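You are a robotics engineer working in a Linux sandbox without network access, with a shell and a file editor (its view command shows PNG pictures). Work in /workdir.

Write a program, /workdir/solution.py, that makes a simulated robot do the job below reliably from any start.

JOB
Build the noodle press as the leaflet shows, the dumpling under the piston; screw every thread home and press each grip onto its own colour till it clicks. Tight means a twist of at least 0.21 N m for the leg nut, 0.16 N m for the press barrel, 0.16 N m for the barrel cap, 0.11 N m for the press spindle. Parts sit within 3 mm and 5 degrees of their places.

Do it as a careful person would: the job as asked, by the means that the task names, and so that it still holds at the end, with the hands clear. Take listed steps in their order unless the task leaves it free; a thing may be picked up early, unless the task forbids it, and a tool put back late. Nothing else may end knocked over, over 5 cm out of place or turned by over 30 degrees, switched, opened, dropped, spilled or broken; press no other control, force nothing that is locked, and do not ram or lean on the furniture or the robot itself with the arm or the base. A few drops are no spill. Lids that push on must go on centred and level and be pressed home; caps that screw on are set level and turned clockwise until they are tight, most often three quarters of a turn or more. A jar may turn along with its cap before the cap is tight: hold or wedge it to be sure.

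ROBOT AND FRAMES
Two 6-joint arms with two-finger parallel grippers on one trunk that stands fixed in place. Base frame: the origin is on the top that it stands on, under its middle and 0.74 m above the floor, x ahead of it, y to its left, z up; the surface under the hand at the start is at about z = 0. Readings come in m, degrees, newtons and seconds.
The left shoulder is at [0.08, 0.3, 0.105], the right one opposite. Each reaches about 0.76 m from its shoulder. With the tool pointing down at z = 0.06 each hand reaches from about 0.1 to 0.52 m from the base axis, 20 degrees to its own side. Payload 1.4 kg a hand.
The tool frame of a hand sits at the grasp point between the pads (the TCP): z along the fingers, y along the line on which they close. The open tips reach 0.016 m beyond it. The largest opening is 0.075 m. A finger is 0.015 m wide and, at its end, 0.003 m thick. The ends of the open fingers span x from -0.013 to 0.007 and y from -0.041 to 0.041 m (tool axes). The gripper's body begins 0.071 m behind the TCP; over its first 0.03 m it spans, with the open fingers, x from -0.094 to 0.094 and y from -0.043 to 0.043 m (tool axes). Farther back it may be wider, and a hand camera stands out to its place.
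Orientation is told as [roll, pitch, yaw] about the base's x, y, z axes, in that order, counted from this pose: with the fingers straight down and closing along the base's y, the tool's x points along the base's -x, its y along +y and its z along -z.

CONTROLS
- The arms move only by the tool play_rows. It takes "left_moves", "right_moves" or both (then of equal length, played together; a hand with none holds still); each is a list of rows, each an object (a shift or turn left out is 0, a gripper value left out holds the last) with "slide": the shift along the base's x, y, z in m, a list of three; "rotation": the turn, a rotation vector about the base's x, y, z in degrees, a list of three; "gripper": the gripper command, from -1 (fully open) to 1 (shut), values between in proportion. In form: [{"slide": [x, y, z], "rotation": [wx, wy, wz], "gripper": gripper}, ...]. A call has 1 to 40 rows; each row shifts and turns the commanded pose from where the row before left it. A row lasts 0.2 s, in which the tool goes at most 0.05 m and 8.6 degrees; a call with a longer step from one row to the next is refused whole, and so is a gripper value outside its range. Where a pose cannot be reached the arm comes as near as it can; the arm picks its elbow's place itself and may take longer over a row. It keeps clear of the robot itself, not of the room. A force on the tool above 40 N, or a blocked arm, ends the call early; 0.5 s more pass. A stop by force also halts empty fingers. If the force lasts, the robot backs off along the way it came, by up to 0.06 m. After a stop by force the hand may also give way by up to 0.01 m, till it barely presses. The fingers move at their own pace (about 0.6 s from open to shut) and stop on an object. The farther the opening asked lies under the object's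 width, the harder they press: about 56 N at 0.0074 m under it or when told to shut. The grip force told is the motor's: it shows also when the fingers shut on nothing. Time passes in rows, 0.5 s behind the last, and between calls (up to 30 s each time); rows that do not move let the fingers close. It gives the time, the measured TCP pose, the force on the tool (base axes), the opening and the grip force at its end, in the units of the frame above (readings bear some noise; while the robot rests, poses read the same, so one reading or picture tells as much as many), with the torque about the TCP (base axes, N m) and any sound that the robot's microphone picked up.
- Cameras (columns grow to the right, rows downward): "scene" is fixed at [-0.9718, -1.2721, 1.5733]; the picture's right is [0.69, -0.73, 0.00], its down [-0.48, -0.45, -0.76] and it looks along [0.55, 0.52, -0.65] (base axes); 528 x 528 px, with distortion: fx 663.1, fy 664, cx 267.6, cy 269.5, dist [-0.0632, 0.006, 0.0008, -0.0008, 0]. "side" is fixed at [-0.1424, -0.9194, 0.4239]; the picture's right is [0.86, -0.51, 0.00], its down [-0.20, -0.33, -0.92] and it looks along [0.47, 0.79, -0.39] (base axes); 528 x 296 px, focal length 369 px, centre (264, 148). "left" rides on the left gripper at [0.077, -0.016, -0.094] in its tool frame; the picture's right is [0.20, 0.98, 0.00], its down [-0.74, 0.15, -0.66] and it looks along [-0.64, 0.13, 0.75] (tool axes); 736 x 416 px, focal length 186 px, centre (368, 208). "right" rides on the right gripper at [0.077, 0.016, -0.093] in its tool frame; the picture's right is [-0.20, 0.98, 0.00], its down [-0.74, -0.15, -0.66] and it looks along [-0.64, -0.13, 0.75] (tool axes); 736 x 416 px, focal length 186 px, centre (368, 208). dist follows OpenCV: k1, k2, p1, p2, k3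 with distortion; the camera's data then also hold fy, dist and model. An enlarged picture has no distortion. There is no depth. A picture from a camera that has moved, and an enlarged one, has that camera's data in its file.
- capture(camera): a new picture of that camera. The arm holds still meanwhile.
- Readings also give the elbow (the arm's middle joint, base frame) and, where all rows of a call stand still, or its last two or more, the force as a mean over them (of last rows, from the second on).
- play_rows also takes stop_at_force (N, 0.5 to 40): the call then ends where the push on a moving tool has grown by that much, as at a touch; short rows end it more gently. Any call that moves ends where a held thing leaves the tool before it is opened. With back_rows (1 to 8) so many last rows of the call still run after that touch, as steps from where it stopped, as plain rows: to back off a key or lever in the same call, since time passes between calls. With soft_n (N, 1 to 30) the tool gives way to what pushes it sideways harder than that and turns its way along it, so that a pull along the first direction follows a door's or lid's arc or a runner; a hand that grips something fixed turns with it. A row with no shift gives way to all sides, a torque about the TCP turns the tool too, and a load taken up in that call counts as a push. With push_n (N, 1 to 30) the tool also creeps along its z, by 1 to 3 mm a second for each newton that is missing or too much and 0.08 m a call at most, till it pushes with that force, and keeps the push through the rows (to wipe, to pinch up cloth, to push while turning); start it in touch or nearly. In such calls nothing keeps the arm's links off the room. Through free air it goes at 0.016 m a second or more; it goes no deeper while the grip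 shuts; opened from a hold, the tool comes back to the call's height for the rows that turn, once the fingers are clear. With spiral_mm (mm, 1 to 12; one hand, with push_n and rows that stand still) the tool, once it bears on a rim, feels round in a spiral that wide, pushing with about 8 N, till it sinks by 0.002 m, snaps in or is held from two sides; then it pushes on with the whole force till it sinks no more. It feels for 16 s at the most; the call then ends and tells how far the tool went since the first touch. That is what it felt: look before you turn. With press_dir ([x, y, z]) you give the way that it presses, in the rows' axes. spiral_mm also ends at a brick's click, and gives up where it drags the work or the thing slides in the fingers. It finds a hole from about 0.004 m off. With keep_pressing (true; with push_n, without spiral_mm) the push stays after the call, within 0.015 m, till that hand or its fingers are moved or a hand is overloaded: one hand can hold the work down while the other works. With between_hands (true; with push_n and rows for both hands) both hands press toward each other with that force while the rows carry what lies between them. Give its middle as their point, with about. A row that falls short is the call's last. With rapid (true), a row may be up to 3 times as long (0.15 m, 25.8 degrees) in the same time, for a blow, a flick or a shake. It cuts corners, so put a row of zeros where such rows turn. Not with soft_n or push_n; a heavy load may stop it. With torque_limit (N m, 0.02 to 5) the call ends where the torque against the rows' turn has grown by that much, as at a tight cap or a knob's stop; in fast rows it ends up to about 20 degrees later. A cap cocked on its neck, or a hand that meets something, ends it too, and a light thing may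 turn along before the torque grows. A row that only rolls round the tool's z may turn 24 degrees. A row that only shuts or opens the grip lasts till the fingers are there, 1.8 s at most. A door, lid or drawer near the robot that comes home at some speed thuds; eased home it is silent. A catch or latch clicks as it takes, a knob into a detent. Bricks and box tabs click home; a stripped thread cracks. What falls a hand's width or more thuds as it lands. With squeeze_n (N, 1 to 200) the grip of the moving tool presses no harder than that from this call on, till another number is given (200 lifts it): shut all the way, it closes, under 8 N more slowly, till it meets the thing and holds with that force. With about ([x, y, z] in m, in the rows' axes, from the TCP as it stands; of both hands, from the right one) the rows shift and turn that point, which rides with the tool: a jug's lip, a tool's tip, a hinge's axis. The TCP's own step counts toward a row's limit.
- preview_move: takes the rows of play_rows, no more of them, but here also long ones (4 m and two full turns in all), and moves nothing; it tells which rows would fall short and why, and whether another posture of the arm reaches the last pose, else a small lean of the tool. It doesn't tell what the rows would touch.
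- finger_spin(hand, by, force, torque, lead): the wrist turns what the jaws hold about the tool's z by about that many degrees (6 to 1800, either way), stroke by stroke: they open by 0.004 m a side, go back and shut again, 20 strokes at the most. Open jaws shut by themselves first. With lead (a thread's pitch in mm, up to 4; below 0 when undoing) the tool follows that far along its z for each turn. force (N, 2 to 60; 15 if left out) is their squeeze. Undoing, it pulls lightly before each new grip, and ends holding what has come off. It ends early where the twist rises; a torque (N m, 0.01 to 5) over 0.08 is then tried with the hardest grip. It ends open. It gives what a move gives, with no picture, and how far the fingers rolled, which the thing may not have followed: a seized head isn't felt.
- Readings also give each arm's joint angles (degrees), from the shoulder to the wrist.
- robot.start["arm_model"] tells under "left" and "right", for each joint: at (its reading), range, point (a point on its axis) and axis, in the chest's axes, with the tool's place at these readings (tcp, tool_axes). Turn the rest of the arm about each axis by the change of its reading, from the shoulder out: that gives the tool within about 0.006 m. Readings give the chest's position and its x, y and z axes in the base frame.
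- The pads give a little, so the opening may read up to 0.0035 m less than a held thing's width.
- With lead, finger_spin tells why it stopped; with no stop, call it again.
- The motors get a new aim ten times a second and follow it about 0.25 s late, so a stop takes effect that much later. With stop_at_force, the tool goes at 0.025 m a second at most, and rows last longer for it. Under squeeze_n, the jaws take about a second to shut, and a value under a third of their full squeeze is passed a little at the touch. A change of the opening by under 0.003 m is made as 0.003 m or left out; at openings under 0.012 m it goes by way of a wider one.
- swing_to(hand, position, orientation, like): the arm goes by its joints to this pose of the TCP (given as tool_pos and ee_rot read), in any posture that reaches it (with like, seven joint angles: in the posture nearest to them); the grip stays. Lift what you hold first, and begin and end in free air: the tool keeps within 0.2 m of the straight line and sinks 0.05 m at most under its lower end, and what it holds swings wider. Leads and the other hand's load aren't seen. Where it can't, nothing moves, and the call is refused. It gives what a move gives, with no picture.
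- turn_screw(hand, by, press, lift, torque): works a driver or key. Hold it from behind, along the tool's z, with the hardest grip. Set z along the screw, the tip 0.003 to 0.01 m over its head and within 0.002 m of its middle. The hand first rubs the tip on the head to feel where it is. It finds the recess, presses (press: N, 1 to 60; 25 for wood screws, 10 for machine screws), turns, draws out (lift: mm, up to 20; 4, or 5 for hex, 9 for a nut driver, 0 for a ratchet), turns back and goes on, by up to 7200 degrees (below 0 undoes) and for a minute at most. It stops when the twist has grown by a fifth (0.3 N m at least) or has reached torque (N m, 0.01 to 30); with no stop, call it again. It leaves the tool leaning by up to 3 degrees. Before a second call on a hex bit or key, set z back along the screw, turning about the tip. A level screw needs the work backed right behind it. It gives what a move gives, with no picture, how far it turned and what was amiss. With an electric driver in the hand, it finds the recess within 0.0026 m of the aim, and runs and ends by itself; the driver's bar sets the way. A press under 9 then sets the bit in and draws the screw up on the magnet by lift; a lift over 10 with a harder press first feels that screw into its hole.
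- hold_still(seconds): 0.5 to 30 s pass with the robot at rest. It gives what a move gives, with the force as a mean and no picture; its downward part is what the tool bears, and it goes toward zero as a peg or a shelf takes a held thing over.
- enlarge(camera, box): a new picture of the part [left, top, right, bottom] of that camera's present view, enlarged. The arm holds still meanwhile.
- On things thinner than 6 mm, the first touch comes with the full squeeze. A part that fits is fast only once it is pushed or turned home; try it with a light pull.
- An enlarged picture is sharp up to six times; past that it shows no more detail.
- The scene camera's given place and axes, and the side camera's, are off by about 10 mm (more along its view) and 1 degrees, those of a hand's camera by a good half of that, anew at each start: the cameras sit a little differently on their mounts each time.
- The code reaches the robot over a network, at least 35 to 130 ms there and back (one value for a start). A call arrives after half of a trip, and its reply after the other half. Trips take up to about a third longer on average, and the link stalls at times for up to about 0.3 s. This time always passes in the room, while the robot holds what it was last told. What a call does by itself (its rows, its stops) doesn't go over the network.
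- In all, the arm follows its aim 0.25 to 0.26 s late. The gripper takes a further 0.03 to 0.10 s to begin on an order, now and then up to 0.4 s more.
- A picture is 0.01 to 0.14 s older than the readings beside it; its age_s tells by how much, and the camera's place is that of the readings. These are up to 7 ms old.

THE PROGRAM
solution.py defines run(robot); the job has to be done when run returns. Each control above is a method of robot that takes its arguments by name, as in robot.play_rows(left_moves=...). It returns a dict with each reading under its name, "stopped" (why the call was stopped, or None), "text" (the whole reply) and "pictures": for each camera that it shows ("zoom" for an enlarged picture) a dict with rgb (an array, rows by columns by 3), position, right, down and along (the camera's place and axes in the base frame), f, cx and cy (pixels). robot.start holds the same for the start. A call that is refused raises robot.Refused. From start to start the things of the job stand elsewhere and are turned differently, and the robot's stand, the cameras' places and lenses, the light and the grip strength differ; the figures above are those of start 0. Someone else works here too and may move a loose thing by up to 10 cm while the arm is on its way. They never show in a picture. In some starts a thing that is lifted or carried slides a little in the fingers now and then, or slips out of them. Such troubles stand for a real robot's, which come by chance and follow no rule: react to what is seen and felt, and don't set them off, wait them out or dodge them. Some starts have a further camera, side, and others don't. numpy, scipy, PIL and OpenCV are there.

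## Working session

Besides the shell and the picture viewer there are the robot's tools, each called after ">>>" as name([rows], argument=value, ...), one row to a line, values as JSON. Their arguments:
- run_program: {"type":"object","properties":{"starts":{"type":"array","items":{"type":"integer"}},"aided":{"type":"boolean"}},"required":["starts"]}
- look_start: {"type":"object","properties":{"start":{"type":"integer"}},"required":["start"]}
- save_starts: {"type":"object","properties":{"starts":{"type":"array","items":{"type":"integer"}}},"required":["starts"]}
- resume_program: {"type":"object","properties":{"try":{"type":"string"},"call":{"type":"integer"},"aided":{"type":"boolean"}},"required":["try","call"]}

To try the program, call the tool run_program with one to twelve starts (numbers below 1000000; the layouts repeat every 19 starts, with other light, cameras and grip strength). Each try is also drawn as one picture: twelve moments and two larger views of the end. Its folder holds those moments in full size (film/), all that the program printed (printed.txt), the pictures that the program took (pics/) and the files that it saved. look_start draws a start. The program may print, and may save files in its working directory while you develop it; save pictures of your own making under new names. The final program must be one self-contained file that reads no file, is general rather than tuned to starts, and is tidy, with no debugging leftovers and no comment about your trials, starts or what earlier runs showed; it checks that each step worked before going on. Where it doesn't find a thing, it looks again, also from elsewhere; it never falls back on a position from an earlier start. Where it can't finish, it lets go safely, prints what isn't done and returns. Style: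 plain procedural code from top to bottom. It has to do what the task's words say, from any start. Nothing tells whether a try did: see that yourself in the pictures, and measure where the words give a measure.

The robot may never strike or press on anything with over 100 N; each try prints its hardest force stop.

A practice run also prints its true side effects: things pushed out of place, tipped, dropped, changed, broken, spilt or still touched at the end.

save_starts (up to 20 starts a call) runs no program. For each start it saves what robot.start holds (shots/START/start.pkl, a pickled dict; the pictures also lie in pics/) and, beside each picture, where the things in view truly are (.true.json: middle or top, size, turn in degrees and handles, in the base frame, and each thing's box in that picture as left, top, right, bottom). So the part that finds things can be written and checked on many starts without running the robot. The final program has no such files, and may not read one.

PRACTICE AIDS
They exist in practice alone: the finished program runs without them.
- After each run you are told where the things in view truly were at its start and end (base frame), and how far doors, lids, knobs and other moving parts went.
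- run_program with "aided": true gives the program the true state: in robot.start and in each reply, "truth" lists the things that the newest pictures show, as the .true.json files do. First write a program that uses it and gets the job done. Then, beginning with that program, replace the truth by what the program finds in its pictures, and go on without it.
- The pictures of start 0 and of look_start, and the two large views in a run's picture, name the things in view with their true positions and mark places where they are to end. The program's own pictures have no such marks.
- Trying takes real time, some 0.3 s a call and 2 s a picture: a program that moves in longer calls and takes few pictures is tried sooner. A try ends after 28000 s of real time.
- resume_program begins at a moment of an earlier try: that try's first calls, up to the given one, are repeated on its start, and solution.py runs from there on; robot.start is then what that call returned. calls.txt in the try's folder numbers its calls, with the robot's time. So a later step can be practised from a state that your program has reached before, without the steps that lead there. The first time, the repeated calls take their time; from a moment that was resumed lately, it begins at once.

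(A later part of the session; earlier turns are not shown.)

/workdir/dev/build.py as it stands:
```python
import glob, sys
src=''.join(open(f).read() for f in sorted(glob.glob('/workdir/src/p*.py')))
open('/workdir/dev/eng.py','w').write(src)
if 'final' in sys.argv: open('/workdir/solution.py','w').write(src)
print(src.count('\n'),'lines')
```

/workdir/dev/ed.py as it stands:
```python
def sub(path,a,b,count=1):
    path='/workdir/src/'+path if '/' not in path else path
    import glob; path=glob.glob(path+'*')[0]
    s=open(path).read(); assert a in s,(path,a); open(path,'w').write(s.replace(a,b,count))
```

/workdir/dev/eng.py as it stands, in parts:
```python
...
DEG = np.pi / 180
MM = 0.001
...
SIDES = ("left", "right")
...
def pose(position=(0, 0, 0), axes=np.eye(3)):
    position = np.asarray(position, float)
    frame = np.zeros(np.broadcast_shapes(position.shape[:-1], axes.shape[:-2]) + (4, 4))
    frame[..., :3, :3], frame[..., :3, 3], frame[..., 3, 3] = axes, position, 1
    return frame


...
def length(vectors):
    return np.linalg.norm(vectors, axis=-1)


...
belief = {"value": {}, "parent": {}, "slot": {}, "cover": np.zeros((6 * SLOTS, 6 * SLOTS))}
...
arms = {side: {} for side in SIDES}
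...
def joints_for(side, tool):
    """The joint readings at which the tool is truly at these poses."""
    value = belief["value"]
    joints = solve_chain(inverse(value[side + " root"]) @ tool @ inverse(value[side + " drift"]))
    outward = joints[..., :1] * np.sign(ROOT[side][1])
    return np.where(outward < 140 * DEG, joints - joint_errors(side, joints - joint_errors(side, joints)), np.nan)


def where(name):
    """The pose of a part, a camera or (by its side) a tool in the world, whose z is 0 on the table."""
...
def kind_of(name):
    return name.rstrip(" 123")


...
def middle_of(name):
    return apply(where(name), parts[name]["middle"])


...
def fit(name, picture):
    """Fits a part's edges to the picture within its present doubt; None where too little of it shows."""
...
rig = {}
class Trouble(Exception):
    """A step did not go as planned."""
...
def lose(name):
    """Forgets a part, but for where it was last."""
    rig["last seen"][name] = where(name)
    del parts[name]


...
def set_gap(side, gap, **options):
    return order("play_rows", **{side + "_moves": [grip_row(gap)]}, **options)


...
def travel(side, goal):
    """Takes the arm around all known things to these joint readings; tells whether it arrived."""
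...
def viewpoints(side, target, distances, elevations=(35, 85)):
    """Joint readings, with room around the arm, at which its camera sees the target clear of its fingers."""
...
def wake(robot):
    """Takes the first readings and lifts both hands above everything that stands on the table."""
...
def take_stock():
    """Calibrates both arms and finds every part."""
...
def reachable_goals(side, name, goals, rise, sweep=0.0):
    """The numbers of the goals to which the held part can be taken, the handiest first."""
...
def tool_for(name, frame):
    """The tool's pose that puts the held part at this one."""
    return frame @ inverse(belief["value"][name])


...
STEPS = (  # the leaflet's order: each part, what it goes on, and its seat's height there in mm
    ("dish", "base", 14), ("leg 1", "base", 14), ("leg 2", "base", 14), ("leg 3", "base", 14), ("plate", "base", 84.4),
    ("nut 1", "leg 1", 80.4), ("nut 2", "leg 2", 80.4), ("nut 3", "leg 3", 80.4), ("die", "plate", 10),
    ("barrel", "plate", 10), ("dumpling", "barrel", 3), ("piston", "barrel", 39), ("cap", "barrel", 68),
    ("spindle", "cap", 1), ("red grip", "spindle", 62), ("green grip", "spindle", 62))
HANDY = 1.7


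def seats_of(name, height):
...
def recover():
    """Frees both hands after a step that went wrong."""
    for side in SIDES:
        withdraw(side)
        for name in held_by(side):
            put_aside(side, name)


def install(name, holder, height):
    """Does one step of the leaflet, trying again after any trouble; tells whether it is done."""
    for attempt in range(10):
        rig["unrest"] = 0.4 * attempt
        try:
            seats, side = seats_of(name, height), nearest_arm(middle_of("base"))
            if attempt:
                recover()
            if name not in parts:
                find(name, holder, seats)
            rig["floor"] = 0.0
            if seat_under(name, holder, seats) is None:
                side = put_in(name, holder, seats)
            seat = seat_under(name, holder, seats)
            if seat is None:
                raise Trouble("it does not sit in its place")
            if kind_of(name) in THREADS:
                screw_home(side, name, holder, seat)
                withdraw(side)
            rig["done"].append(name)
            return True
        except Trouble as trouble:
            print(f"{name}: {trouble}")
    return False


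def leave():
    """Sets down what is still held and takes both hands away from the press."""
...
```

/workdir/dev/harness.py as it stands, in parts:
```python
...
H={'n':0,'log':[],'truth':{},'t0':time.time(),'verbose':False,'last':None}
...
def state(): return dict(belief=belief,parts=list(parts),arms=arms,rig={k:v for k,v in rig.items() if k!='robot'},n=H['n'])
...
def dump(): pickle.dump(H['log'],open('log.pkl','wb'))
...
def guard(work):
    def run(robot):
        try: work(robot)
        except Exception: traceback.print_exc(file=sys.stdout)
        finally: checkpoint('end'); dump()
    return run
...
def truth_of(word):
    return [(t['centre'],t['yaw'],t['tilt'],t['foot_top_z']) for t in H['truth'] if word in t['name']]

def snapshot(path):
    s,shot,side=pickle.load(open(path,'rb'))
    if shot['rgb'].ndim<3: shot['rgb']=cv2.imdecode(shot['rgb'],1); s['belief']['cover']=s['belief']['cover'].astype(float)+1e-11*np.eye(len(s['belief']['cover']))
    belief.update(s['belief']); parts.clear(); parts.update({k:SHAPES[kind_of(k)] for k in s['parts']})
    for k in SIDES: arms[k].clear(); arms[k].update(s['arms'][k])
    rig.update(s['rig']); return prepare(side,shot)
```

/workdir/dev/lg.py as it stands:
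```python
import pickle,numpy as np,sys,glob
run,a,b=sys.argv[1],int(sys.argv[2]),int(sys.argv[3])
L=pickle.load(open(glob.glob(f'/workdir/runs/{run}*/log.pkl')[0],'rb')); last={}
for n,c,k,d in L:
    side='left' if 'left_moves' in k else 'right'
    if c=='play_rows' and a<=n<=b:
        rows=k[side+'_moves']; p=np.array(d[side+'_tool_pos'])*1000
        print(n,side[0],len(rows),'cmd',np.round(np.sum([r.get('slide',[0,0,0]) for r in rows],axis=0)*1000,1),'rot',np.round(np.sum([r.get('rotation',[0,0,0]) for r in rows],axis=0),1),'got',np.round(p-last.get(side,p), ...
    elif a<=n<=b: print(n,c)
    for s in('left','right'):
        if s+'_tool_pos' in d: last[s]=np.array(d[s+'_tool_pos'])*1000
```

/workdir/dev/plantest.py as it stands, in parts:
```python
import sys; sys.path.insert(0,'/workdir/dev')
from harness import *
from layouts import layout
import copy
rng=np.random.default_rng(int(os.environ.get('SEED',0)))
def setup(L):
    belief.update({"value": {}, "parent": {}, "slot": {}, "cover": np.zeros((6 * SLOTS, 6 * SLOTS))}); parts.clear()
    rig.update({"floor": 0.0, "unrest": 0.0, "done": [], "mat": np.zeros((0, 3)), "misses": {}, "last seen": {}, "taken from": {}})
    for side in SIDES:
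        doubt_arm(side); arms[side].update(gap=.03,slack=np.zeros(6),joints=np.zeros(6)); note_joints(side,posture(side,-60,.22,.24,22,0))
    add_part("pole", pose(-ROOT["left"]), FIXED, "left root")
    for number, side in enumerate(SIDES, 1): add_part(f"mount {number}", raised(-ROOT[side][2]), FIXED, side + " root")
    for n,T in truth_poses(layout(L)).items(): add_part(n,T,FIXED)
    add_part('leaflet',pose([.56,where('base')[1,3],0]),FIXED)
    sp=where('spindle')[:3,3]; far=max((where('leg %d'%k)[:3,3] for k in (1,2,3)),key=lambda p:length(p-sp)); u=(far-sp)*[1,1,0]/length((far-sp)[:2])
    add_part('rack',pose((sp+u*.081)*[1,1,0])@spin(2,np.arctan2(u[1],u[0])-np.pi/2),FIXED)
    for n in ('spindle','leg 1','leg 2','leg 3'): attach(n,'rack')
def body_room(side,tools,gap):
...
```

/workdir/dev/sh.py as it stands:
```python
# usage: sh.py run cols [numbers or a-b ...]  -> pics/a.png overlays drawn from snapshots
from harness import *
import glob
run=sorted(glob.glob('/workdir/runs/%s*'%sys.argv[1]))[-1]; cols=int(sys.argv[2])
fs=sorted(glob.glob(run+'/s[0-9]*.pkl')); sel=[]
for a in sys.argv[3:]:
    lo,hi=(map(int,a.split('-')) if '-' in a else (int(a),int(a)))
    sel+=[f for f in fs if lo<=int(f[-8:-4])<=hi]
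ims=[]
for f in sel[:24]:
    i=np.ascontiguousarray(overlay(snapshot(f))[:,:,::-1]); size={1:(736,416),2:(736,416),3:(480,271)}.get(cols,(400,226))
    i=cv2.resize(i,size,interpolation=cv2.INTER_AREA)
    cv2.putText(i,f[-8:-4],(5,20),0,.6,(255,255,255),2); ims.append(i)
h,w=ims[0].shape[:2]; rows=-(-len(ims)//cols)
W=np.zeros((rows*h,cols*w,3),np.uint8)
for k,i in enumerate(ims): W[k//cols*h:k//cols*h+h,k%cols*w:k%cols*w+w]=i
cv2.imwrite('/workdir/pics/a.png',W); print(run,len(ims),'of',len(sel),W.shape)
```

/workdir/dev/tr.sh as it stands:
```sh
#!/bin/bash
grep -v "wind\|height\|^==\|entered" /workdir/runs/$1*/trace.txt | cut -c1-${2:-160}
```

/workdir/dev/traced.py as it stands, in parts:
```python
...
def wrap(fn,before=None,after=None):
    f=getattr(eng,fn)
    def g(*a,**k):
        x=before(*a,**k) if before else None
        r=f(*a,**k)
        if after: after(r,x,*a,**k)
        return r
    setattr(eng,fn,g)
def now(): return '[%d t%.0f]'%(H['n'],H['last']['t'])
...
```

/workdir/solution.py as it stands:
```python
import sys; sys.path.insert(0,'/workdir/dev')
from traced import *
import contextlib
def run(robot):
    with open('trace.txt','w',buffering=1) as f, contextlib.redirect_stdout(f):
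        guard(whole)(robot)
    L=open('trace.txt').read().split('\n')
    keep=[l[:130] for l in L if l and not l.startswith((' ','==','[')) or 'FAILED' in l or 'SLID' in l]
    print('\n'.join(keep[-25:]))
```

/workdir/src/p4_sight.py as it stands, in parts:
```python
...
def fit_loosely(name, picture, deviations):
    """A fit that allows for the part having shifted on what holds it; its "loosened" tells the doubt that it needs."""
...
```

```bash
cd /workdir; PYTHONPATH=dev python - <<'E'
from ed import sub
sub('pa','''    for attempt in range(10):
        rig["unrest"]''','''    for attempt in range(ATTEMPTS):
        rig["unrest"]''')
sub('pa','''HANDY = 1.7
''','''HANDY = 1.7
ATTEMPTS = 12
''')
s=open('dev/traced.py').read()
s+='''
_lr=eng.likely_rests
def _likely(name,picture,spots):
    g=_lr(name,picture,spots)
    st=state(); st['belief']=belief|{'cover':belief['cover'].astype(np.float32)}; st['comb']=(name,spots,H['truth'])
    pickle.dump((st,{'rgb':cv2.imencode('.jpg',picture['rgb'],[cv2.IMWRITE_JPEG_QUALITY,97])[1],'f':picture['f'],'cx':picture['centre'][0]+.5,'cy':picture['centre'][1]+.5},picture['side']),open('c%04d.pkl'%H['n'],'wb'))
    if g[0][0]>.45: print('  ',now(),'comb',['%.2f'%a for a,b in g],g[0][1][:3,3].round(3))
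    return g
eng.likely_rests=_likely
def all_truth(name): return [(t[0][:2],t[2],t[3][0]) for t in truth_of(kind_of(name).split()[0] if 'grip' in name else kind_of(name))]
wrap('comb',lambda name,*a: print('  ',now(),'combing; truth',all_truth(name)))
def stress(names,seed=0,sigma=.05):
    rng=np.random.default_rng(seed); left=set(names); _hover=eng.hover
    def hover(side,name,goals,rise,sweep=0.):
        if name in left and rise!=.02:
            left.discard(name); way=reachable_goals(side,name,goals,rise,sweep)[0]
            for _ in range(20):
                if travel(side,joints_for(side,pose([*rng.normal(size=2)*sigma,rise+rng.uniform(.0,.03)])@tool_for(name,goals[way]))): break
            print(now(),'DROP',name,'at',where(name)[:3,3].round(3),'base',where('base')[:2,3].round(3))
            lose(name); set_gap(side,arms[side]['gap']+.01); raise Trouble('dropped')
        return _hover(side,name,goals,rise,sweep)
    eng.hover=hover
'''
open('dev/traced.py','w').write(s)
open('dev/stress.py','w').write('''import sys; sys.path.insert(0,'/workdir/dev')
from traced import *
import contextlib
def work(robot):
    H['last']=robot.start; H['truth']=robot.start.get('truth',[]); H['show']=1; wake(robot); eng.take_stock()
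    eng.ATTEMPTS=5; stress(['leg 1','leg 2','leg 3','nut 1','nut 2','nut 3','die','piston','cap','barrel','red grip','green grip'])
    bad=0
    for step in STEPS:
        if not eng.install(*step):
            bad+=1
            if 'nut' not in step[0] and 'grip' not in step[0] or bad>2: break
            try: recover()
            except Trouble: pass
    leave()
def run(robot):
    with open('trace.txt','w',buffering=1) as f, contextlib.redirect_stdout(f): guard(work)(robot)
''')
E
python dev/build.py; cp dev/stress.py solution.py
```

```text
2369 lines
```

>>> run_program(starts=[1], aided=true)

```text
start 1: the program ran to its end; ended at 131 s after 112 calls; force stops 0; side effects: none; picture: runs/062_start1/film.png
truly, at the start (base frame, m): press base middle [0.33, 0.227, 0.018], turned -90.0 degrees; noodle dish middle [0.086, 0.532, 0.014], turned 18.0 degrees; press leg middle [0.493, 0.078, 0.054], turned -106.0 degrees; press leg middle [0.48, 0.03, 0.054], turned -106.0 degrees; press leg middle [0.466, -0.018, 0.054], turned -106.0 degrees; press top plate middle [0.398, 0.486, 0.009], turned -20.0 degrees; noodle die middle [0.152, 0.097, 0.008], turned 25.0 degrees; rice dumpling middle [0.482, 0.177, 0.018], turned -75.0 degrees; press piston middle [0.252, -0.169, 0.015], turned -20.0 degrees; leg nut middle [0.405, -0.14, 0.007], turned 93.0 degrees; leg nut middle [0.183, -0.036, 0.007], turned 163.0 degrees; leg nut middle [0.302, 0.04, 0.007], turned -86.0 degrees; press barrel middle [0.322, 0.705, 0.039], turned -150.0 degrees; barrel cap middle [0.102, 0.003, 0.014], turned 93.0 degrees; press spindle middle [0.449, -0.076, 0.046], turned -16.0 degrees; red spindle grip middle [0.237, 0.378, 0.011], turned -88.0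 degrees
truly, at the end (base frame, m): press base middle [0.33, 0.227, 0.018], turned -90.0 degrees; noodle dish middle [0.167, 0.508, 0.014], turned 19.0 degrees; press leg middle [0.493, 0.078, 0.054], turned -106.0 degrees; press leg middle [0.48, 0.03, 0.054], turned -106.0 degrees; press leg middle [0.466, -0.018, 0.054], turned -106.0 degrees; press top plate middle [0.398, 0.486, 0.009], turned -20.0 degrees; noodle die middle [0.152, 0.097, 0.008], turned 25.0 degrees; rice dumpling middle [0.482, 0.177, 0.018], turned -75.0 degrees; press piston middle [0.252, -0.169, 0.015], turned -20.0 degrees; leg nut middle [0.405, -0.14, 0.007], turned 93.0 degrees; leg nut middle [0.183, -0.036, 0.007], turned 163.0 degrees; leg nut middle [0.302, 0.04, 0.007], turned -86.0 degrees; press barrel middle [0.322, 0.705, 0.039], turned -150.0 degrees; barrel cap middle [0.102, 0.003, 0.014], turned 93.0 degrees; press spindle middle [0.449, -0.076, 0.046], turned -16.0 degrees; red spindle grip middle [0.237, 0.378, 0.011], turned -88.0 degrees
```

```bash
cd /workdir; dev/tr.sh 062; cat runs/062*/matches.txt | tail -8 | cut -c1-250
```

```text
  gauge [-12.5   -2.12  -0.28] OFF leg 2 [-3.  3. -0.]; OFF nut 1 [ 3. -3.  0.]; median 1.1 missing: []
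[92 t108] take dish left cost 0.81 placing 0.60 tilt 33 [ 0.078  0.529 -0.   ]
dish: it is no longer where it was
[98 t116] find dish
   [102 t119] looked from elsewhere dish 0.00 [([0.167, 0.508], 19.0, 0, 0.0)]
dish: what was taken for it is something else
[102 t119] find dish
   [105 t121] looked from elsewhere dish 0.00 [([0.167, 0.508], 19.0, 0, 0.0)]
dish: what was taken for it is something else
[105 t121] find dish
   [108 t124] looked from elsewhere dish 0.00 [([0.167, 0.508], 19.0, 0, 0.0)]
dish: what was taken for it is something else
[108 t124] find dish
   [111 t126] looked from elsewhere dish 0.00 [([0.167, 0.508], 19.0, 0, 0.0)]
dish: what was taken for it is something else
[111 t126] FAILED dish []
[78] base 0.86 plate 0.37 spindle 0.81 barrel 0.90 dumpling 0.63 nut 2 0.93 red grip 0.99 nut 1 0.90 leaflet 0.96 rack 0.48
[89] base 0.88 plate 0.88 spindle 0.87 leg 2 0.78 leg 1 0.63 leg 3 0.72 die 0.70 dumpling 0.54 nut 2 0.88 red grip 0.82 leaflet 0.95 rack 0.60
[97] dish 0.02 barrel 0.91
[98] dish 0.03 barrel 0.89
[101] barrel 0.94
[104] barrel 0.95
[107] 
[110] 
```

```bash
cd /workdir; PYTHONPATH=dev python - <<'E'
from ed import sub
sub('p7','''    choices = np.vstack([viewpoints(side, middle_of(name), (0.11, 0.22), steep) for _ in range(2)])
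''','''    further = max(rig["floor"] - middle_of(name)[2], 0)
    choices = np.vstack([viewpoints(side, middle_of(name), (0.11 + further, 0.22 + further), steep) for _ in range(2)])
    if not len(choices):
        return 0.0
''')
E
python dev/build.py
```

```text
2372 lines
```

>>> run_program(starts=[1], aided=true)

```text
start 1: the program ran to its end; ended at 495 s after 403 calls; force stops 0; side effects: none; picture: runs/063_start1/film.png
truly, at the start (base frame, m): press base middle [0.33, 0.227, 0.018], turned -90.0 degrees; noodle dish middle [0.086, 0.532, 0.014], turned 18.0 degrees; press leg middle [0.493, 0.078, 0.054], turned -106.0 degrees; press leg middle [0.48, 0.03, 0.054], turned -106.0 degrees; press leg middle [0.466, -0.018, 0.054], turned -106.0 degrees; press top plate middle [0.398, 0.486, 0.009], turned -20.0 degrees; noodle die middle [0.152, 0.097, 0.008], turned 25.0 degrees; rice dumpling middle [0.482, 0.177, 0.018], turned -75.0 degrees; press piston middle [0.252, -0.169, 0.015], turned -20.0 degrees; leg nut middle [0.405, -0.14, 0.007], turned 93.0 degrees; leg nut middle [0.183, -0.036, 0.007], turned 163.0 degrees; leg nut middle [0.302, 0.04, 0.007], turned -86.0 degrees; press barrel middle [0.322, 0.705, 0.039], turned -150.0 degrees; barrel cap middle [0.102, 0.003, 0.014], turned 93.0 degrees; press spindle middle [0.449, -0.076, 0.046], turned -16.0 degrees; red spindle grip middle [0.237, 0.378, 0.011], turned -88.0 degrees
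truly, at the end (base frame, m): press base middle [0.334, 0.402, 0.018], turned -156.0 degrees; noodle dish middle [0.332, 0.401, 0.028], turned -165.0 degrees; press leg middle [0.322, 0.138, 0.007], turned -32.0 degrees; press leg middle [0.48, 0.03, 0.054], turned -106.0 degrees; press leg middle [0.466, -0.018, 0.054], turned -106.0 degrees; press top plate middle [0.419, 0.555, 0.009], turned -36.0 degrees; noodle die middle [0.152, 0.097, 0.008], turned 25.0 degrees; rice dumpling middle [0.482, 0.177, 0.018], turned -75.0 degrees; press piston middle [0.252, -0.169, 0.015], turned -20.0 degrees; leg nut middle [0.405, -0.14, 0.007], turned 93.0 degrees; leg nut middle [0.183, -0.036, 0.007], turned 163.0 degrees; leg nut middle [0.302, 0.04, 0.007], turned -86.0 degrees; press barrel middle [0.322, 0.705, 0.039], turned -150.0 degrees; barrel cap middle [0.102, 0.003, 0.014], turned 93.0 degrees; press spindle middle [0.449, -0.076, 0.046], turned -16.0 degrees; red spindle grip middle [0.201, 0.373, 0.01], turned 10.0 degrees
```

```bash
cd /workdir; dev/tr.sh 063 150 | grep -v " fit \|lowered"
```

```text
  gauge [-13.94   2.08   1.  ] median 1.0 missing: []
[107 t119] take dish left cost 0.80 placing 0.60 tilt 33 [ 0.064  0.533 -0.   ]
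[135 t151] DONE dish [([0.33, 0.225], -99.0, 0, 0.014)]
[135 t151] take leg 1 left cost 1.06 placing 0.29 tilt 15 [0.473 0.094 0.005]
[153 t171] DROP leg 1 at [0.28  0.16  0.048] base [0.311 0.236]
leg 1: dropped
[154 t172] find leg 1
   [156 t174] looked from elsewhere leg 1 0.40 []
   [168 t185] combing; truth [([0.248, 0.205], 90, 0.014), ([0.48, 0.03], 0, 0.006), ([0.466, -0.018], 0, 0.006), ([0.405, -0.14], 0, 0.0), ([0.183, -
   [171 t189] comb ['0.70', '0.59', '0.57', '0.56'] [0.232 0.236 0.021]
   [173 t193] looked from elsewhere leg 1 0.58 [([0.248, 0.205], -6.0, 90, 0.014)]
[173 t193] found leg 1 [0.232 0.235 0.021] lean 90 [([0.248, 0.205], -6.0, 90, 0.014)]
[175 t195] take leg 1 left cost 1.72 placing 0.80 tilt 60 [0.232 0.235 0.021]
   [256 t300] NOT ENTERED [-3.1  1.  26.  -0.6  0.7] F[3 0 2] T-0.01 g13.4
leg 1: it did not go in
[257 t301] set down leg 1
   [260] left hand out of reach, approached as far as the arm can: row 3 (row 3: the arm would meet the robot's body; short by 0.016 m and 5.0 degrees
   [261] stopped in row 5 (left hand): the arm was blocked; the commanded pose is now the measured one
   [264 t314] SLID? leg 1 0.70 [ 4.9  9.3  9.  -2.1 -6.5  2.2]
   [273 t328] looked from elsewhere leg 1 0.12 []
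   [275 t330] looked from elsewhere leg 1 0.10 []
leg 1: it is not where it was put
[275 t330] find leg 1
   [284 t340] looked from elsewhere leg 1 0.92 [([0.139, 0.573], -73.0, 90, 0.0)]
[284 t340] found leg 1 [0.101 0.625 0.004] lean 90 [([0.139, 0.573], -73.0, 90, 0.0)]
[286 t343] take leg 1 left cost 3.94 placing 2.59 tilt 90 [0.101 0.625 0.004]
[299 t358] set down leg 1
[308 t374] take leg 1 left cost 2.57 placing 1.07 tilt 53 [0.184 0.504 0.007]
   [348 t430] looked from elsewhere leg 1 0.22 []
   [351 t434] looked from elsewhere leg 1 0.30 []
leg 1: it is not where it was put
[351 t434] find leg 1
   [353 t436] looked from elsewhere leg 1 0.29 []
   [376 t465] combing; truth [([0.322, 0.138], 90, 0.0), ([0.48, 0.03], 0, 0.006), ([0.466, -0.018], 0, 0.006), ([0.405, -0.14], 0, 0.0), ([0.183, -0.
   [383 t474] comb ['0.52', '0.51', '0.44', '0.42'] [0.319 0.164 0.045]
   [385 t477] looked from elsewhere leg 1 0.52 []
[385 t477] found leg 1 [0.316 0.16  0.048] lean 90 []
[396 t482] take leg 1 left cost 3.46 placing 2.61 tilt 60 [0.316 0.16  0.048]
leg 1: it is no longer where it was
[401 t490] FAILED leg 1 []
```

```bash
cd /workdir; dev/tr.sh 063 170 | sed -n 14,60p; python dev/lg.py 063 256 264 | cut -c1-220
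```

```text
   [173 t193] looked from elsewhere leg 1 0.58 [([0.248, 0.205], -6.0, 90, 0.014)]
[173 t193] found leg 1 [0.232 0.235 0.021] lean 90 [([0.248, 0.205], -6.0, 90, 0.014)]
[175 t195] take leg 1 left cost 1.72 placing 0.80 tilt 60 [0.232 0.235 0.021]
   [193 t215] fit [ 0.6 -1.5 34.8 -0.4  0.2] [ 1.6 -1.3 34.6 -0.4  0.2] F[ 0  1 -3] T0.08 g13.4 [([0.289, 0.159], -29.0, 178, 0.022)]
   [199 t223] fit [-2.5 -6.4 25.1 -1.9  0.4] [-2.7 -7.  26.5 -1.9  0.6] F[1 1 4] T-0.01 g13.4 [([0.291, 0.153], -30.0, 179, 0.014)]
   [201 t225] fit [-2.8 -5.5 27.8 -1.3  0.6] [-2.8 -4.5 26.7 -1.1  0.5] F[ 0  1 -2] T-0.02 g13.4 [([0.29, 0.154], -30.0, 178, 0.014)]
   [207 t234] fit [-2.3 -0.6 22.4 -1.2  0.6] [-2.3 -2.9 26.2 -1.5  1.4] F[1 0 7] T-0.04 g13.4 [([0.289, 0.155], -30.0, 179, 0.014)]
   [209 t236] fit [-2.5 -0.3 27.7 -0.8  1.4] [-2.5  1.2 26.6 -0.9  0.9] F[1 0 0] T0.06 g13.4 [([0.286, 0.156], -30.0, 179, 0.014)]
   [215 t244] fit [ 1.7 -0.9 24.3 -1.3 -0.7] [ 1.8 -2.  26.4 -1.4 -0.6] F[-4  2  6] T0.06 g13.4 [([0.291, 0.158], -30.0, 179, 0.014)]
   [217 t246] fit [ 1.5 -1.7 28.3 -1.6 -0.6] [ 1.4 -0.4 26.7 -1.4 -0.8] F[2 0 1] T0.04 g13.4 [([0.29, 0.158], -30.0, 179, 0.014)]
   [223 t255] fit [-3.8 -3.2 21.6 -0.9  0.7] [-0.6 -6.2 23.7 -0.9  1. ] F[-2  3  6] T-0.01 g13.4 [([0.291, 0.153], -34.0, 179, 0.014)]
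   [225 t258] fit [-0.9 -3.5 26.3 -0.2  0.8] [-3.  -2.5 25.9  0.   0.6] F[1 1 0] T0.00 g13.4 [([0.289, 0.155], -34.0, 178, 0.014)]
   [231 t266] fit [ 1.4  1.4 22.5 -1.1 -0.3] [ 1.1 -0.2 25.6 -1.2  0.1] F[1 0 6] T0.04 g13.4 [([0.29, 0.158], -30.0, 176, 0.014)]
   [233 t268] fit [ 0.9  3.4 26.3 -0.2  0.1] [ 0.8  4.  25.9 -0.2  0. ] F[0 0 2] T-0.01 g13.4 [([0.287, 0.159], -30.0, 177, 0.014)]
   [239 t277] fit [ 2.1 -2.6 23.5 -1.2 -0.6] [ 1.6 -3.4 25.6 -1.2 -0.3] F[-4  2 11] T0.04 g13.4 [([0.292, 0.157], -33.0, 178, 0.014)]
   [241 t279] fit [ 2.2 -0.4 26.4 -0.5 -0.4] [ 1.4  0.1 25.9 -0.4 -0.5] F[ 1 -2  2] T-0.02 g13.4 [([0.289, 0.159], -33.0, 179, 0.014)]
   [247 t287] fit [ 3.3 -3.4 23.5 -1.9 -1. ] [ 3.6 -4.5 25.5 -2.1 -0.9] F[ 1 -2  8] T0.07 g13.4 [([0.293, 0.159], -31.0, 178, 0.014)]
   [249 t289] fit [ 4.2 -0.3 26.3 -1.  -0.9] [ 3.7  0.2 25.7 -0.8 -0.8] F[ 1 -1  2] T0.01 g13.4 [([0.29, 0.161], -31.0, 179, 0.014)]
   [255 t298] fit [-3.6 -1.5 23.1 -1.7  0.5] [-2.9 -2.6 25.2 -1.7  0.8] F[1 1 6] T-0.04 g13.4 [([0.289, 0.155], -32.0, 178, 0.014)]
   [256 t300] NOT ENTERED [-3.1  1.  26.  -0.6  0.7] F[3 0 2] T-0.01 g13.4
leg 1: it did not go in
[257 t301] set down leg 1
   [260] left hand out of reach, approached as far as the arm can: row 3 (row 3: the arm would meet the robot's body; short by 0.016 m and 5.0 degrees)
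   [261] stopped in row 5 (left hand): the arm was blocked; the commanded pose is now the measured one
   [264 t314] SLID? leg 1 0.70 [ 4.9  9.3  9.  -2.1 -6.5  2.2]
   [266 t318] lowered [  4.5 -15.2  15.2  -3.8  -2.1] F[-1 -3  7] T-0.01 g13.4 []
   [273 t328] looked from elsewhere leg 1 0.12 []
   [275 t330] looked from elsewhere leg 1 0.10 []
leg 1: it is not where it was put
[275 t330] find leg 1
   [284 t340] looked from elsewhere leg 1 0.92 [([0.139, 0.573], -73.0, 90, 0.0)]
[284 t340] found leg 1 [0.101 0.625 0.004] lean 90 [([0.139, 0.573], -73.0, 90, 0.0)]
[286 t343] take leg 1 left cost 3.94 placing 2.59 tilt 90 [0.101 0.625 0.004]
[299 t358] set down leg 1
   [305 t370] lowered [ 3.2 -1.   0.9 -0.1  0.1] F[-2 -1  6] T-0.02 g13.3 [([0.159, 0.511], 42.0, 89, 0.0)]
[308 t374] take leg 1 left cost 2.57 placing 1.07 tilt 53 [0.184 0.504 0.007]
   [330 t406] fit [-0.5  2.7 35.4 -0.5 -0. ] [ 1.5  5.5 35.2 -2.   0.4] F[2 0 1] T-0.02 g13.3 [([0.283, 0.162], 151.0, 23, 0.051)]
   [341 t423] lowered [ 2.3  0.6 -0.8 -0.3 -0.5] F[1 0 0] T0.01 g13.3 [([0.287, 0.158], 148.0, 25, 0.016)]
   [348 t430] looked from elsewhere leg 1 0.22 []
   [351 t434] looked from elsewhere leg 1 0.30 []
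leg 1: it is not where it was put
[351 t434] find leg 1
   [353 t436] looked from elsewhere leg 1 0.29 []
   [376 t465] combing; truth [([0.322, 0.138], 90, 0.0), ([0.48, 0.03], 0, 0.006), ([0.466, -0.018], 0, 0.006), ([0.405, -0.14], 0, 0.0), ([0.183, -0.036], 0, 0.0), ([0.3
   [383 t474] comb ['0.52', '0.51', '0.44', '0.42'] [0.319 0.164 0.045]
   [385 t477] looked from elsewhere leg 1 0.52 []
[385 t477] found leg 1 [0.316 0.16  0.048] lean 90 []
256 l 4 cmd [ 1.9 -2.6  8.9] rot [-0.4 -0.9 -0.8] got [-2.2  1.   1.1] F [2.7, -0.5, 2.1] gap 0.0134  {} 
257 l 4 cmd [-6.6 -8.8 31.5] rot [ 0.4 -1.3 -0.5] got [-7.4 -1.6 23.9] F [7.6, -0.1, -4.7] gap 0.0134  {} 
258 l 10 cmd [ 57.8 242.7  23.3] rot [-1.7 -8.  44.9] got [ 35.1 203.3  -4.7] F [1.0, -10.6, -1.3] gap 0.0137  {} 
259 l 11 cmd [-199.6  159.5  -58.2] rot [ 1.4  4.7 44.1] got [-126.4  153.5  -20.3] F [17.3, -11.2, 16.0] gap 0.0166  {} 
260 l 7 cmd [ 48.1 -20.9  12.5] rot [ -6.  -12.7  -4.2] got [ 1.7 -3.6  1.7] F [10.6, -8.5, 11.8] gap 0.0157  {} 
261 l 7 cmd [-59.3  29.1  -7.5] rot [ 7.3 15.9 22.9] got [10.7 -4.4  0.8] F [0.9, -2.6, 2.5] gap 0.0136 stopped in row 5 (left hand): the arm was blocked; the commanded pose is now the measured one {} 
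262 l 6 cmd [-32.5  34.7   9.6] rot [ 1.9  9.3 18. ] got [-3.1  4.8  6.9] F [10.6, -6.2, -0.9] gap 0.0134  {} 
263 l 8 cmd [-39.4  29.9 -17.1] rot [ 7.5 15.8 26. ] got [-74.7  61.3 -23.7] F [-1.3, -0.9, 0.2] gap 0.0133  {} 
264 enlarge
```

```bash
cd /workdir; python dev/sh.py 063 3 173-200 254-266
```

```text
/workdir/runs/063_start1 10 of 10 (1084, 1440, 3)
```

View /workdir/pics/a.png

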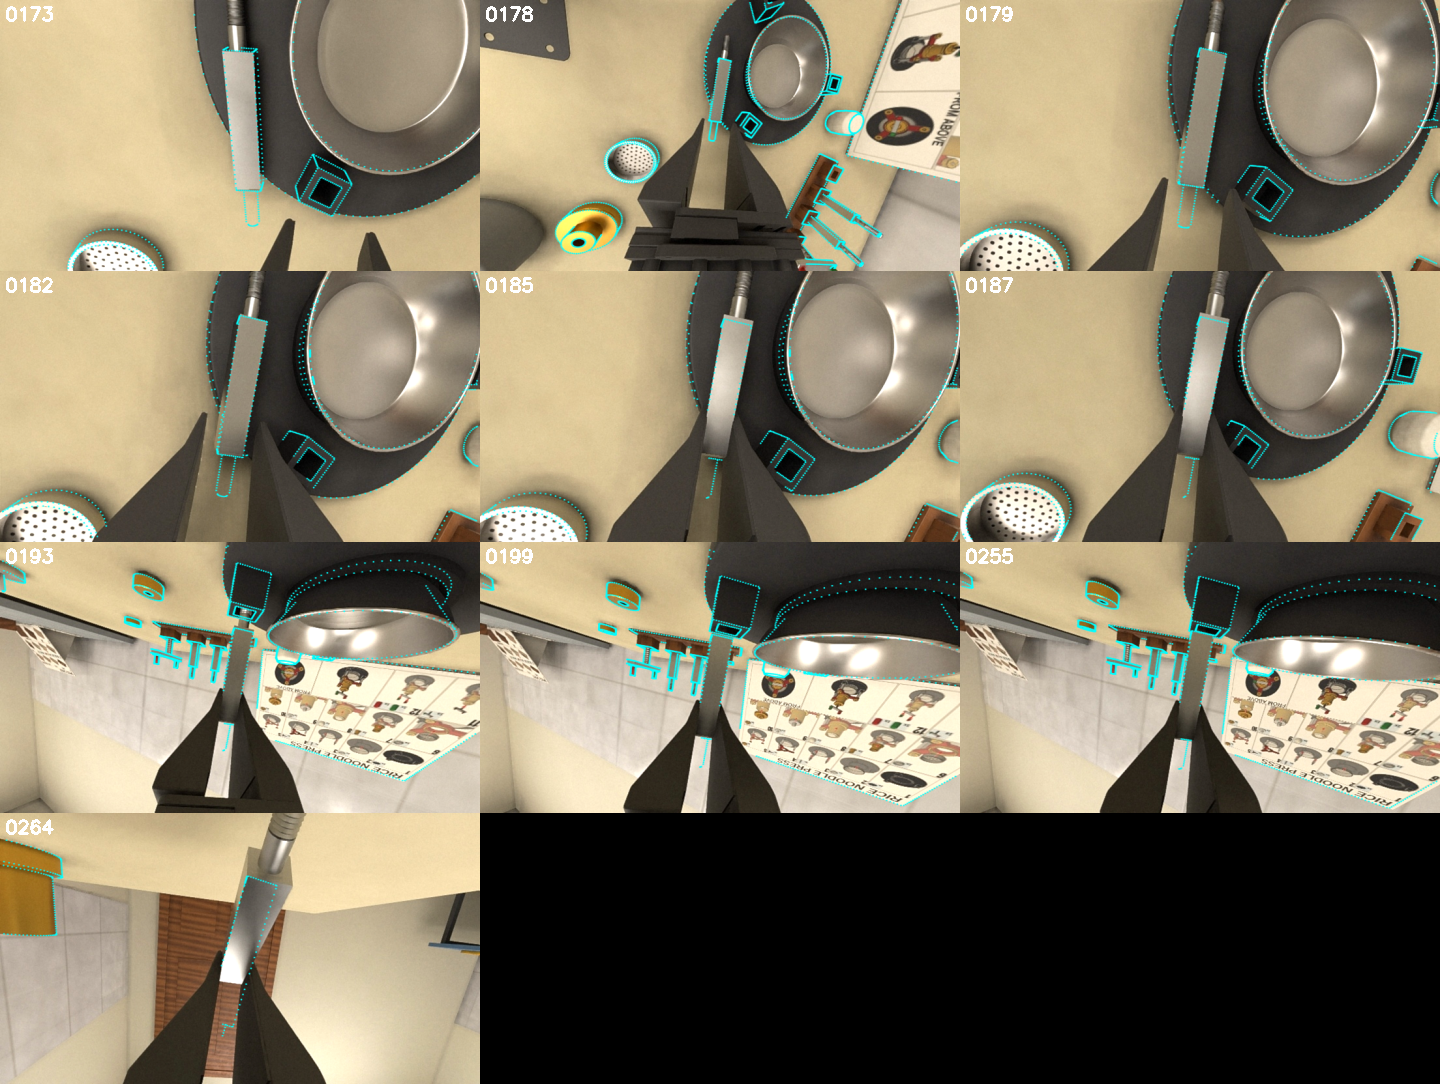

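```bash
cd /workdir; python dev/sh.py 063 3 284-351; awk -F'[][]' '$2>=284 && $2<=351' runs/063*/matches.txt | cut -c1-120
```

```text
/workdir/runs/063_start1 17 of 17 (1626, 1440, 3)
[284] leg 1 0.92
[289] leg 1 0.96 barrel 0.84
[290] leg 1 0.89
[293] leg 1 0.83
[297] leg 1 0.84
[299] leg 1 0.93
[303] leg 1 0.81 red grip 0.00
[308] leg 1 0.82 red grip 0.00
[313] leg 1 0.91 base 0.00 red grip 0.69 die 0.77
[314] leg 1 0.83 red grip 0.47
[319] leg 1 0.70 red grip 0.59
[324] leg 1 0.92 red grip 0.57
[326] leg 1 0.70 red grip 0.47
[330] base 0.06 leg 1 0.70 dish 0.07 spindle 0.83 leg 2 0.87 leg 3 0.75 dumpling 0.60 piston 0.89 nut 2 0.96 nut 1 0.65 
[344] base 0.02 leg 1 0.29 dish 0.06 spindle 0.90 leg 2 0.65 leg 3 0.79 dumpling 0.65 nut 2 0.74 nut 1 0.49 leaflet 0.91
[348] base 0.02 leg 1 0.22 dish 0.01 leg 2 0.97 leg 3 0.78 dumpling 0.64 nut 2 0.93 rack 0.63
[351] base 0.04 leg 1 0.30 dish 0.00 spindle 0.90 leg 2 0.69 leg 3 0.91 dumpling 0.69 nut 2 0.97 nut 1 0.64 leaflet 1.00
```

View /workdir/pics/a.png

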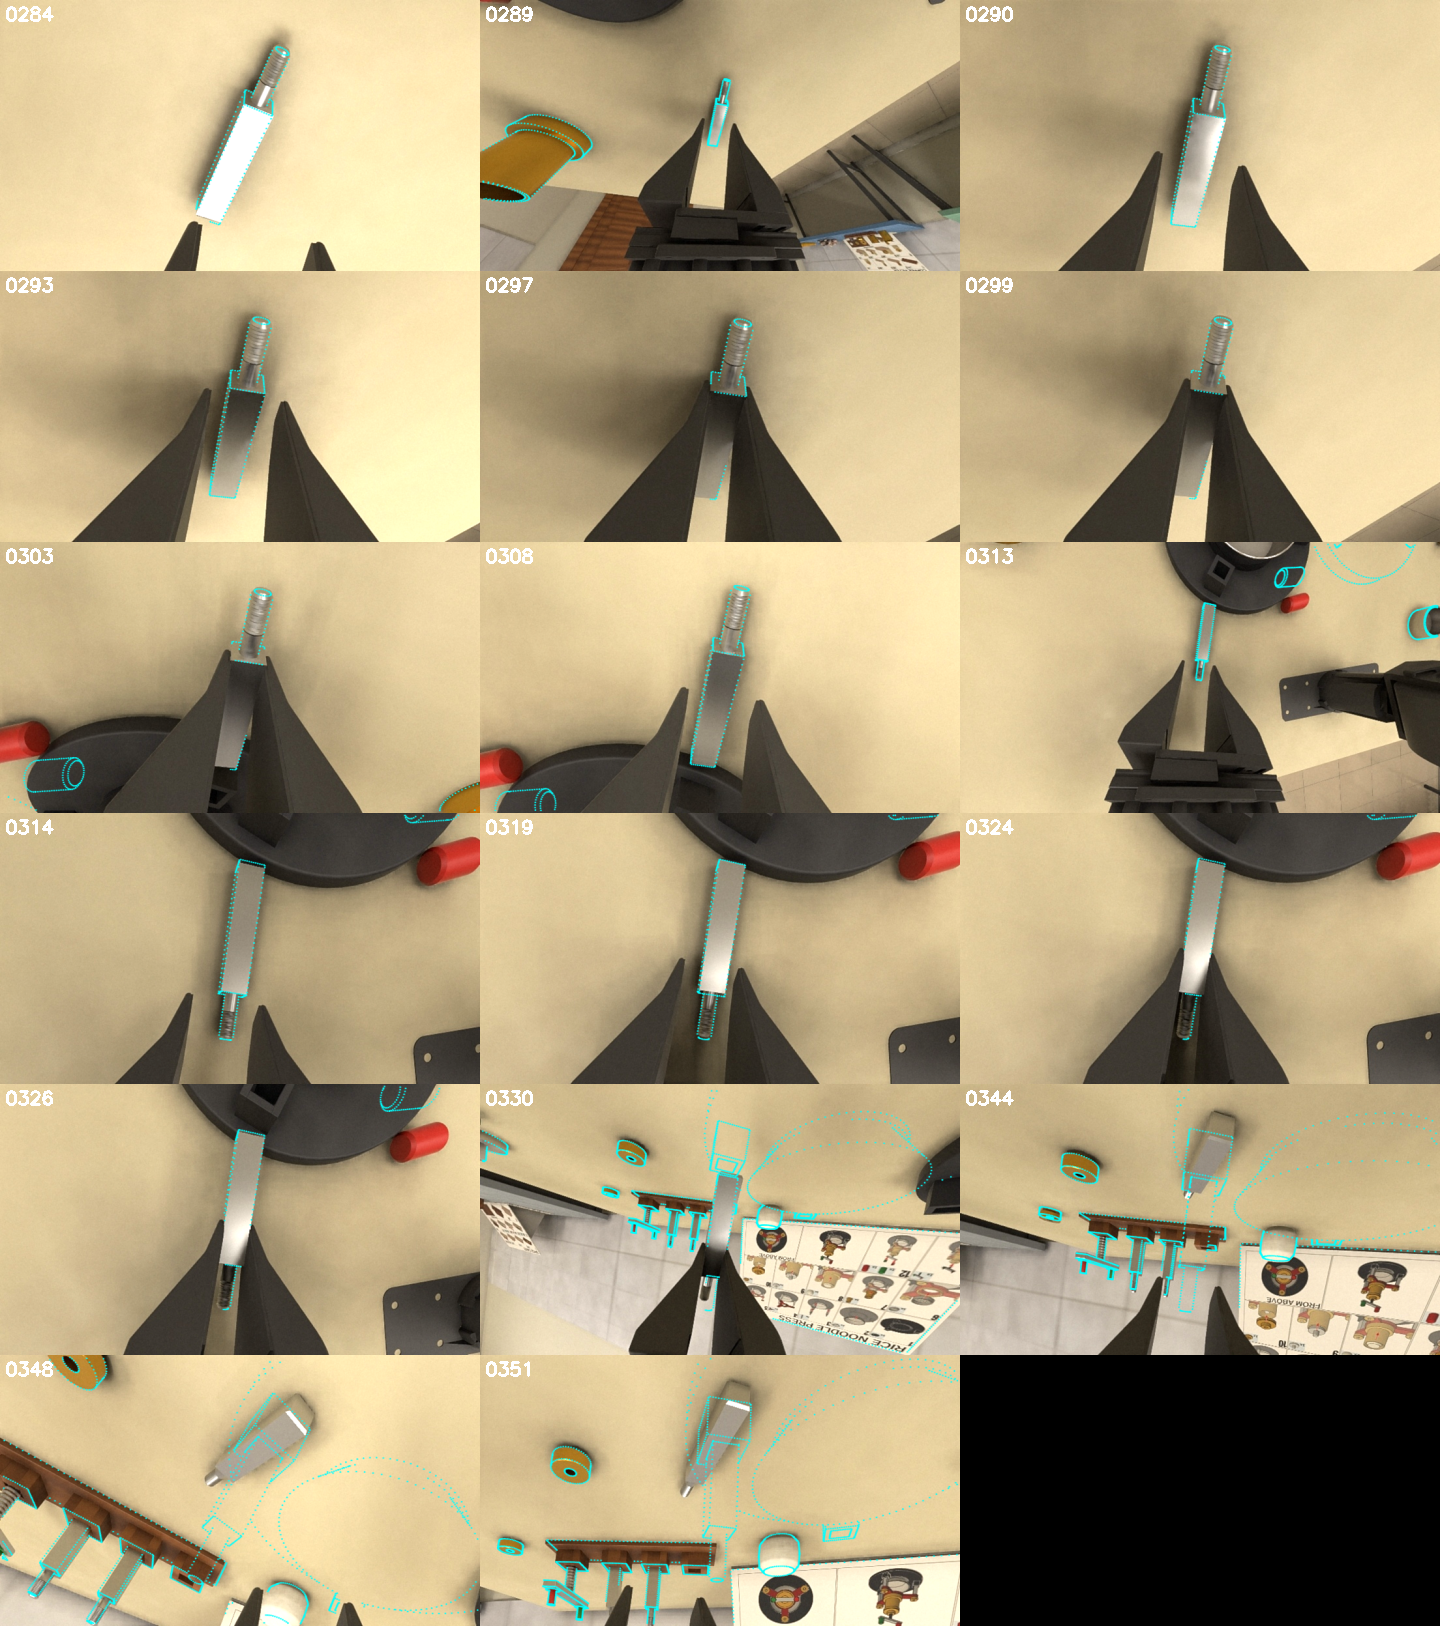

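```bash
cd /workdir; cat > /tmp/d.py <<'E'
import sys; sys.path.insert(0,'/workdir/dev')
from harness import *
import glob,re
for run,n in (('063',330),('063',326),('063',303),('063',299),('061',201),('061',231),('061',237),('060',147),('060',113)):
    pic=snapshot(glob.glob(f'runs/{run}*/s{n:04d}.pkl')[0]); name=[p for p in parts if belief['parent'][p] in SIDES][0]
    out=['%.2f'%fit(name,pic)['match']]
    for t in (10,20):
        for k in range(3):
            r=fit_loosely(name,pic,np.array([6*MM,MM,6*MM,1.5*DEG,t*DEG,1.5*DEG])); out.append('%.2f/%.0f'%(r['match'],length(r['change'][3:])/DEG))
    print(run,n,name,out)
E
python /tmp/d.py; python dev/lg.py 063 326 330 | cut -c1-200
```

```text
063 330 leg 1 ['0.68', '0.70/11', '0.69/4', '0.84/23', '0.88/24', '0.72/13', '0.70/11']
063 326 leg 1 ['0.71', '0.69/5', '0.73/8', '0.72/9', '0.75/3', '0.72/5', '0.73/11']
063 303 leg 1 ['0.73', '0.78/2', '0.84/1', '0.84/1', '0.84/1', '0.73/1', '0.84/1']
063 299 leg 1 ['0.90', '0.92/1', '0.90/1', '0.92/2', '0.90/1', '0.92/1', '0.92/1']
061 201 leg 1 ['0.95', '0.95/0', '0.95/0', '0.95/0', '0.96/0', '0.95/0', '0.95/0']
061 231 leg 2 ['0.95', '0.99/1', '0.99/1', '0.97/1', '0.99/1', '0.90/2', '0.99/1']
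061 237 leg 2 ['0.95', '0.95/1', '0.94/0', '0.89/2', '0.94/1', '0.96/1', '0.96/1']
060 147 leg 2 ['0.88', '0.93/3', '0.93/3', '0.93/2', '0.92/2', '0.93/2', '0.93/3']
060 113 leg 1 ['0.77', '0.76/0', '0.77/1', '0.78/0', '0.78/0', '0.79/0', '0.76/0']
326 enlarge
327 l 20 cmd [ 139.2 -109.7   54.4] rot [ 61.    4.9 -90.9] got [ 137.7 -113.    57.6] F [1.1, 1.7, -0.3] gap 0.0133  {} 
328 l 17 cmd [ -16.7 -238.5   59.4] rot [ 22.4 -21.6 -81.7] got [ -19.7 -233.8   57.1] F [1.0, -0.9, 0.9] gap 0.0133  {} 
329 l 4 cmd [ 13.9 -12.1 -43.2] rot [-3.8 -4.5 -1.2] got [ 14.8  -9.5 -47. ] F [1.9, -0.5, 1.1] gap 0.0133  {} 
330 enlarge
```

```bash
cd /workdir; grep -n "doubt(.*\[:3, :3\]\|fit_loosely\|shifts_of\|middle_of(\"base\")" src/*.py | cut -c1-190
```

```text
src/p4_sight.py:214:def fit_loosely(name, picture, deviations):
src/p4_sight.py:217:    doubt(name, deviations, belief["value"][name][:3, :3].T)
src/p4_sight.py:223:def shifts_of(name):
src/p4_sight.py:237:    for deviations in shifts_of(name):
src/p4_sight.py:239:            loose = fit_loosely(name, picture, deviations)
src/p6_finding.py:141:    doubt(name, spread(sideways, *uneven, 7), frame[:3, :3].T)
src/p6_finding.py:316:    choices = np.vstack([viewpoints(side, middle_of("base"), (0.2, 0.42), (30, 85)) for _ in range(2)])
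src/p6_finding.py:460:    explore(LOOSE_PARTS + ("spindle",), middle_of("base") + [0.05, 0, 0], 0.45, 40)
src/p7_handling.py:205:    doubt(name, np.array([0.5 * MM, 2 * MM, 0.5 * MM, 1.5 * DEG, 1 * DEG, 2 * DEG]), plan["grasp"][:3, :3])
src/p7_handling.py:223:        doubt(name, np.array([8 * MM, 1 * MM, 8 * MM, 2 * DEG, 20 * DEG, 2 * DEG]), belief["value"][name][:3, :3].T)
src/p7_handling.py:366:    doubt(name, spread(2.5, 0.3, 0.3, 3), where(name)[:3, :3].T)
src/pa_job.py:57:    places = free_places(name, [nearest_arm(middle_of(name)), nearest_arm(middle_of("base"))])
src/pa_job.py:178:            seats, side = seats_of(name, height), nearest_arm(middle_of("base"))
```

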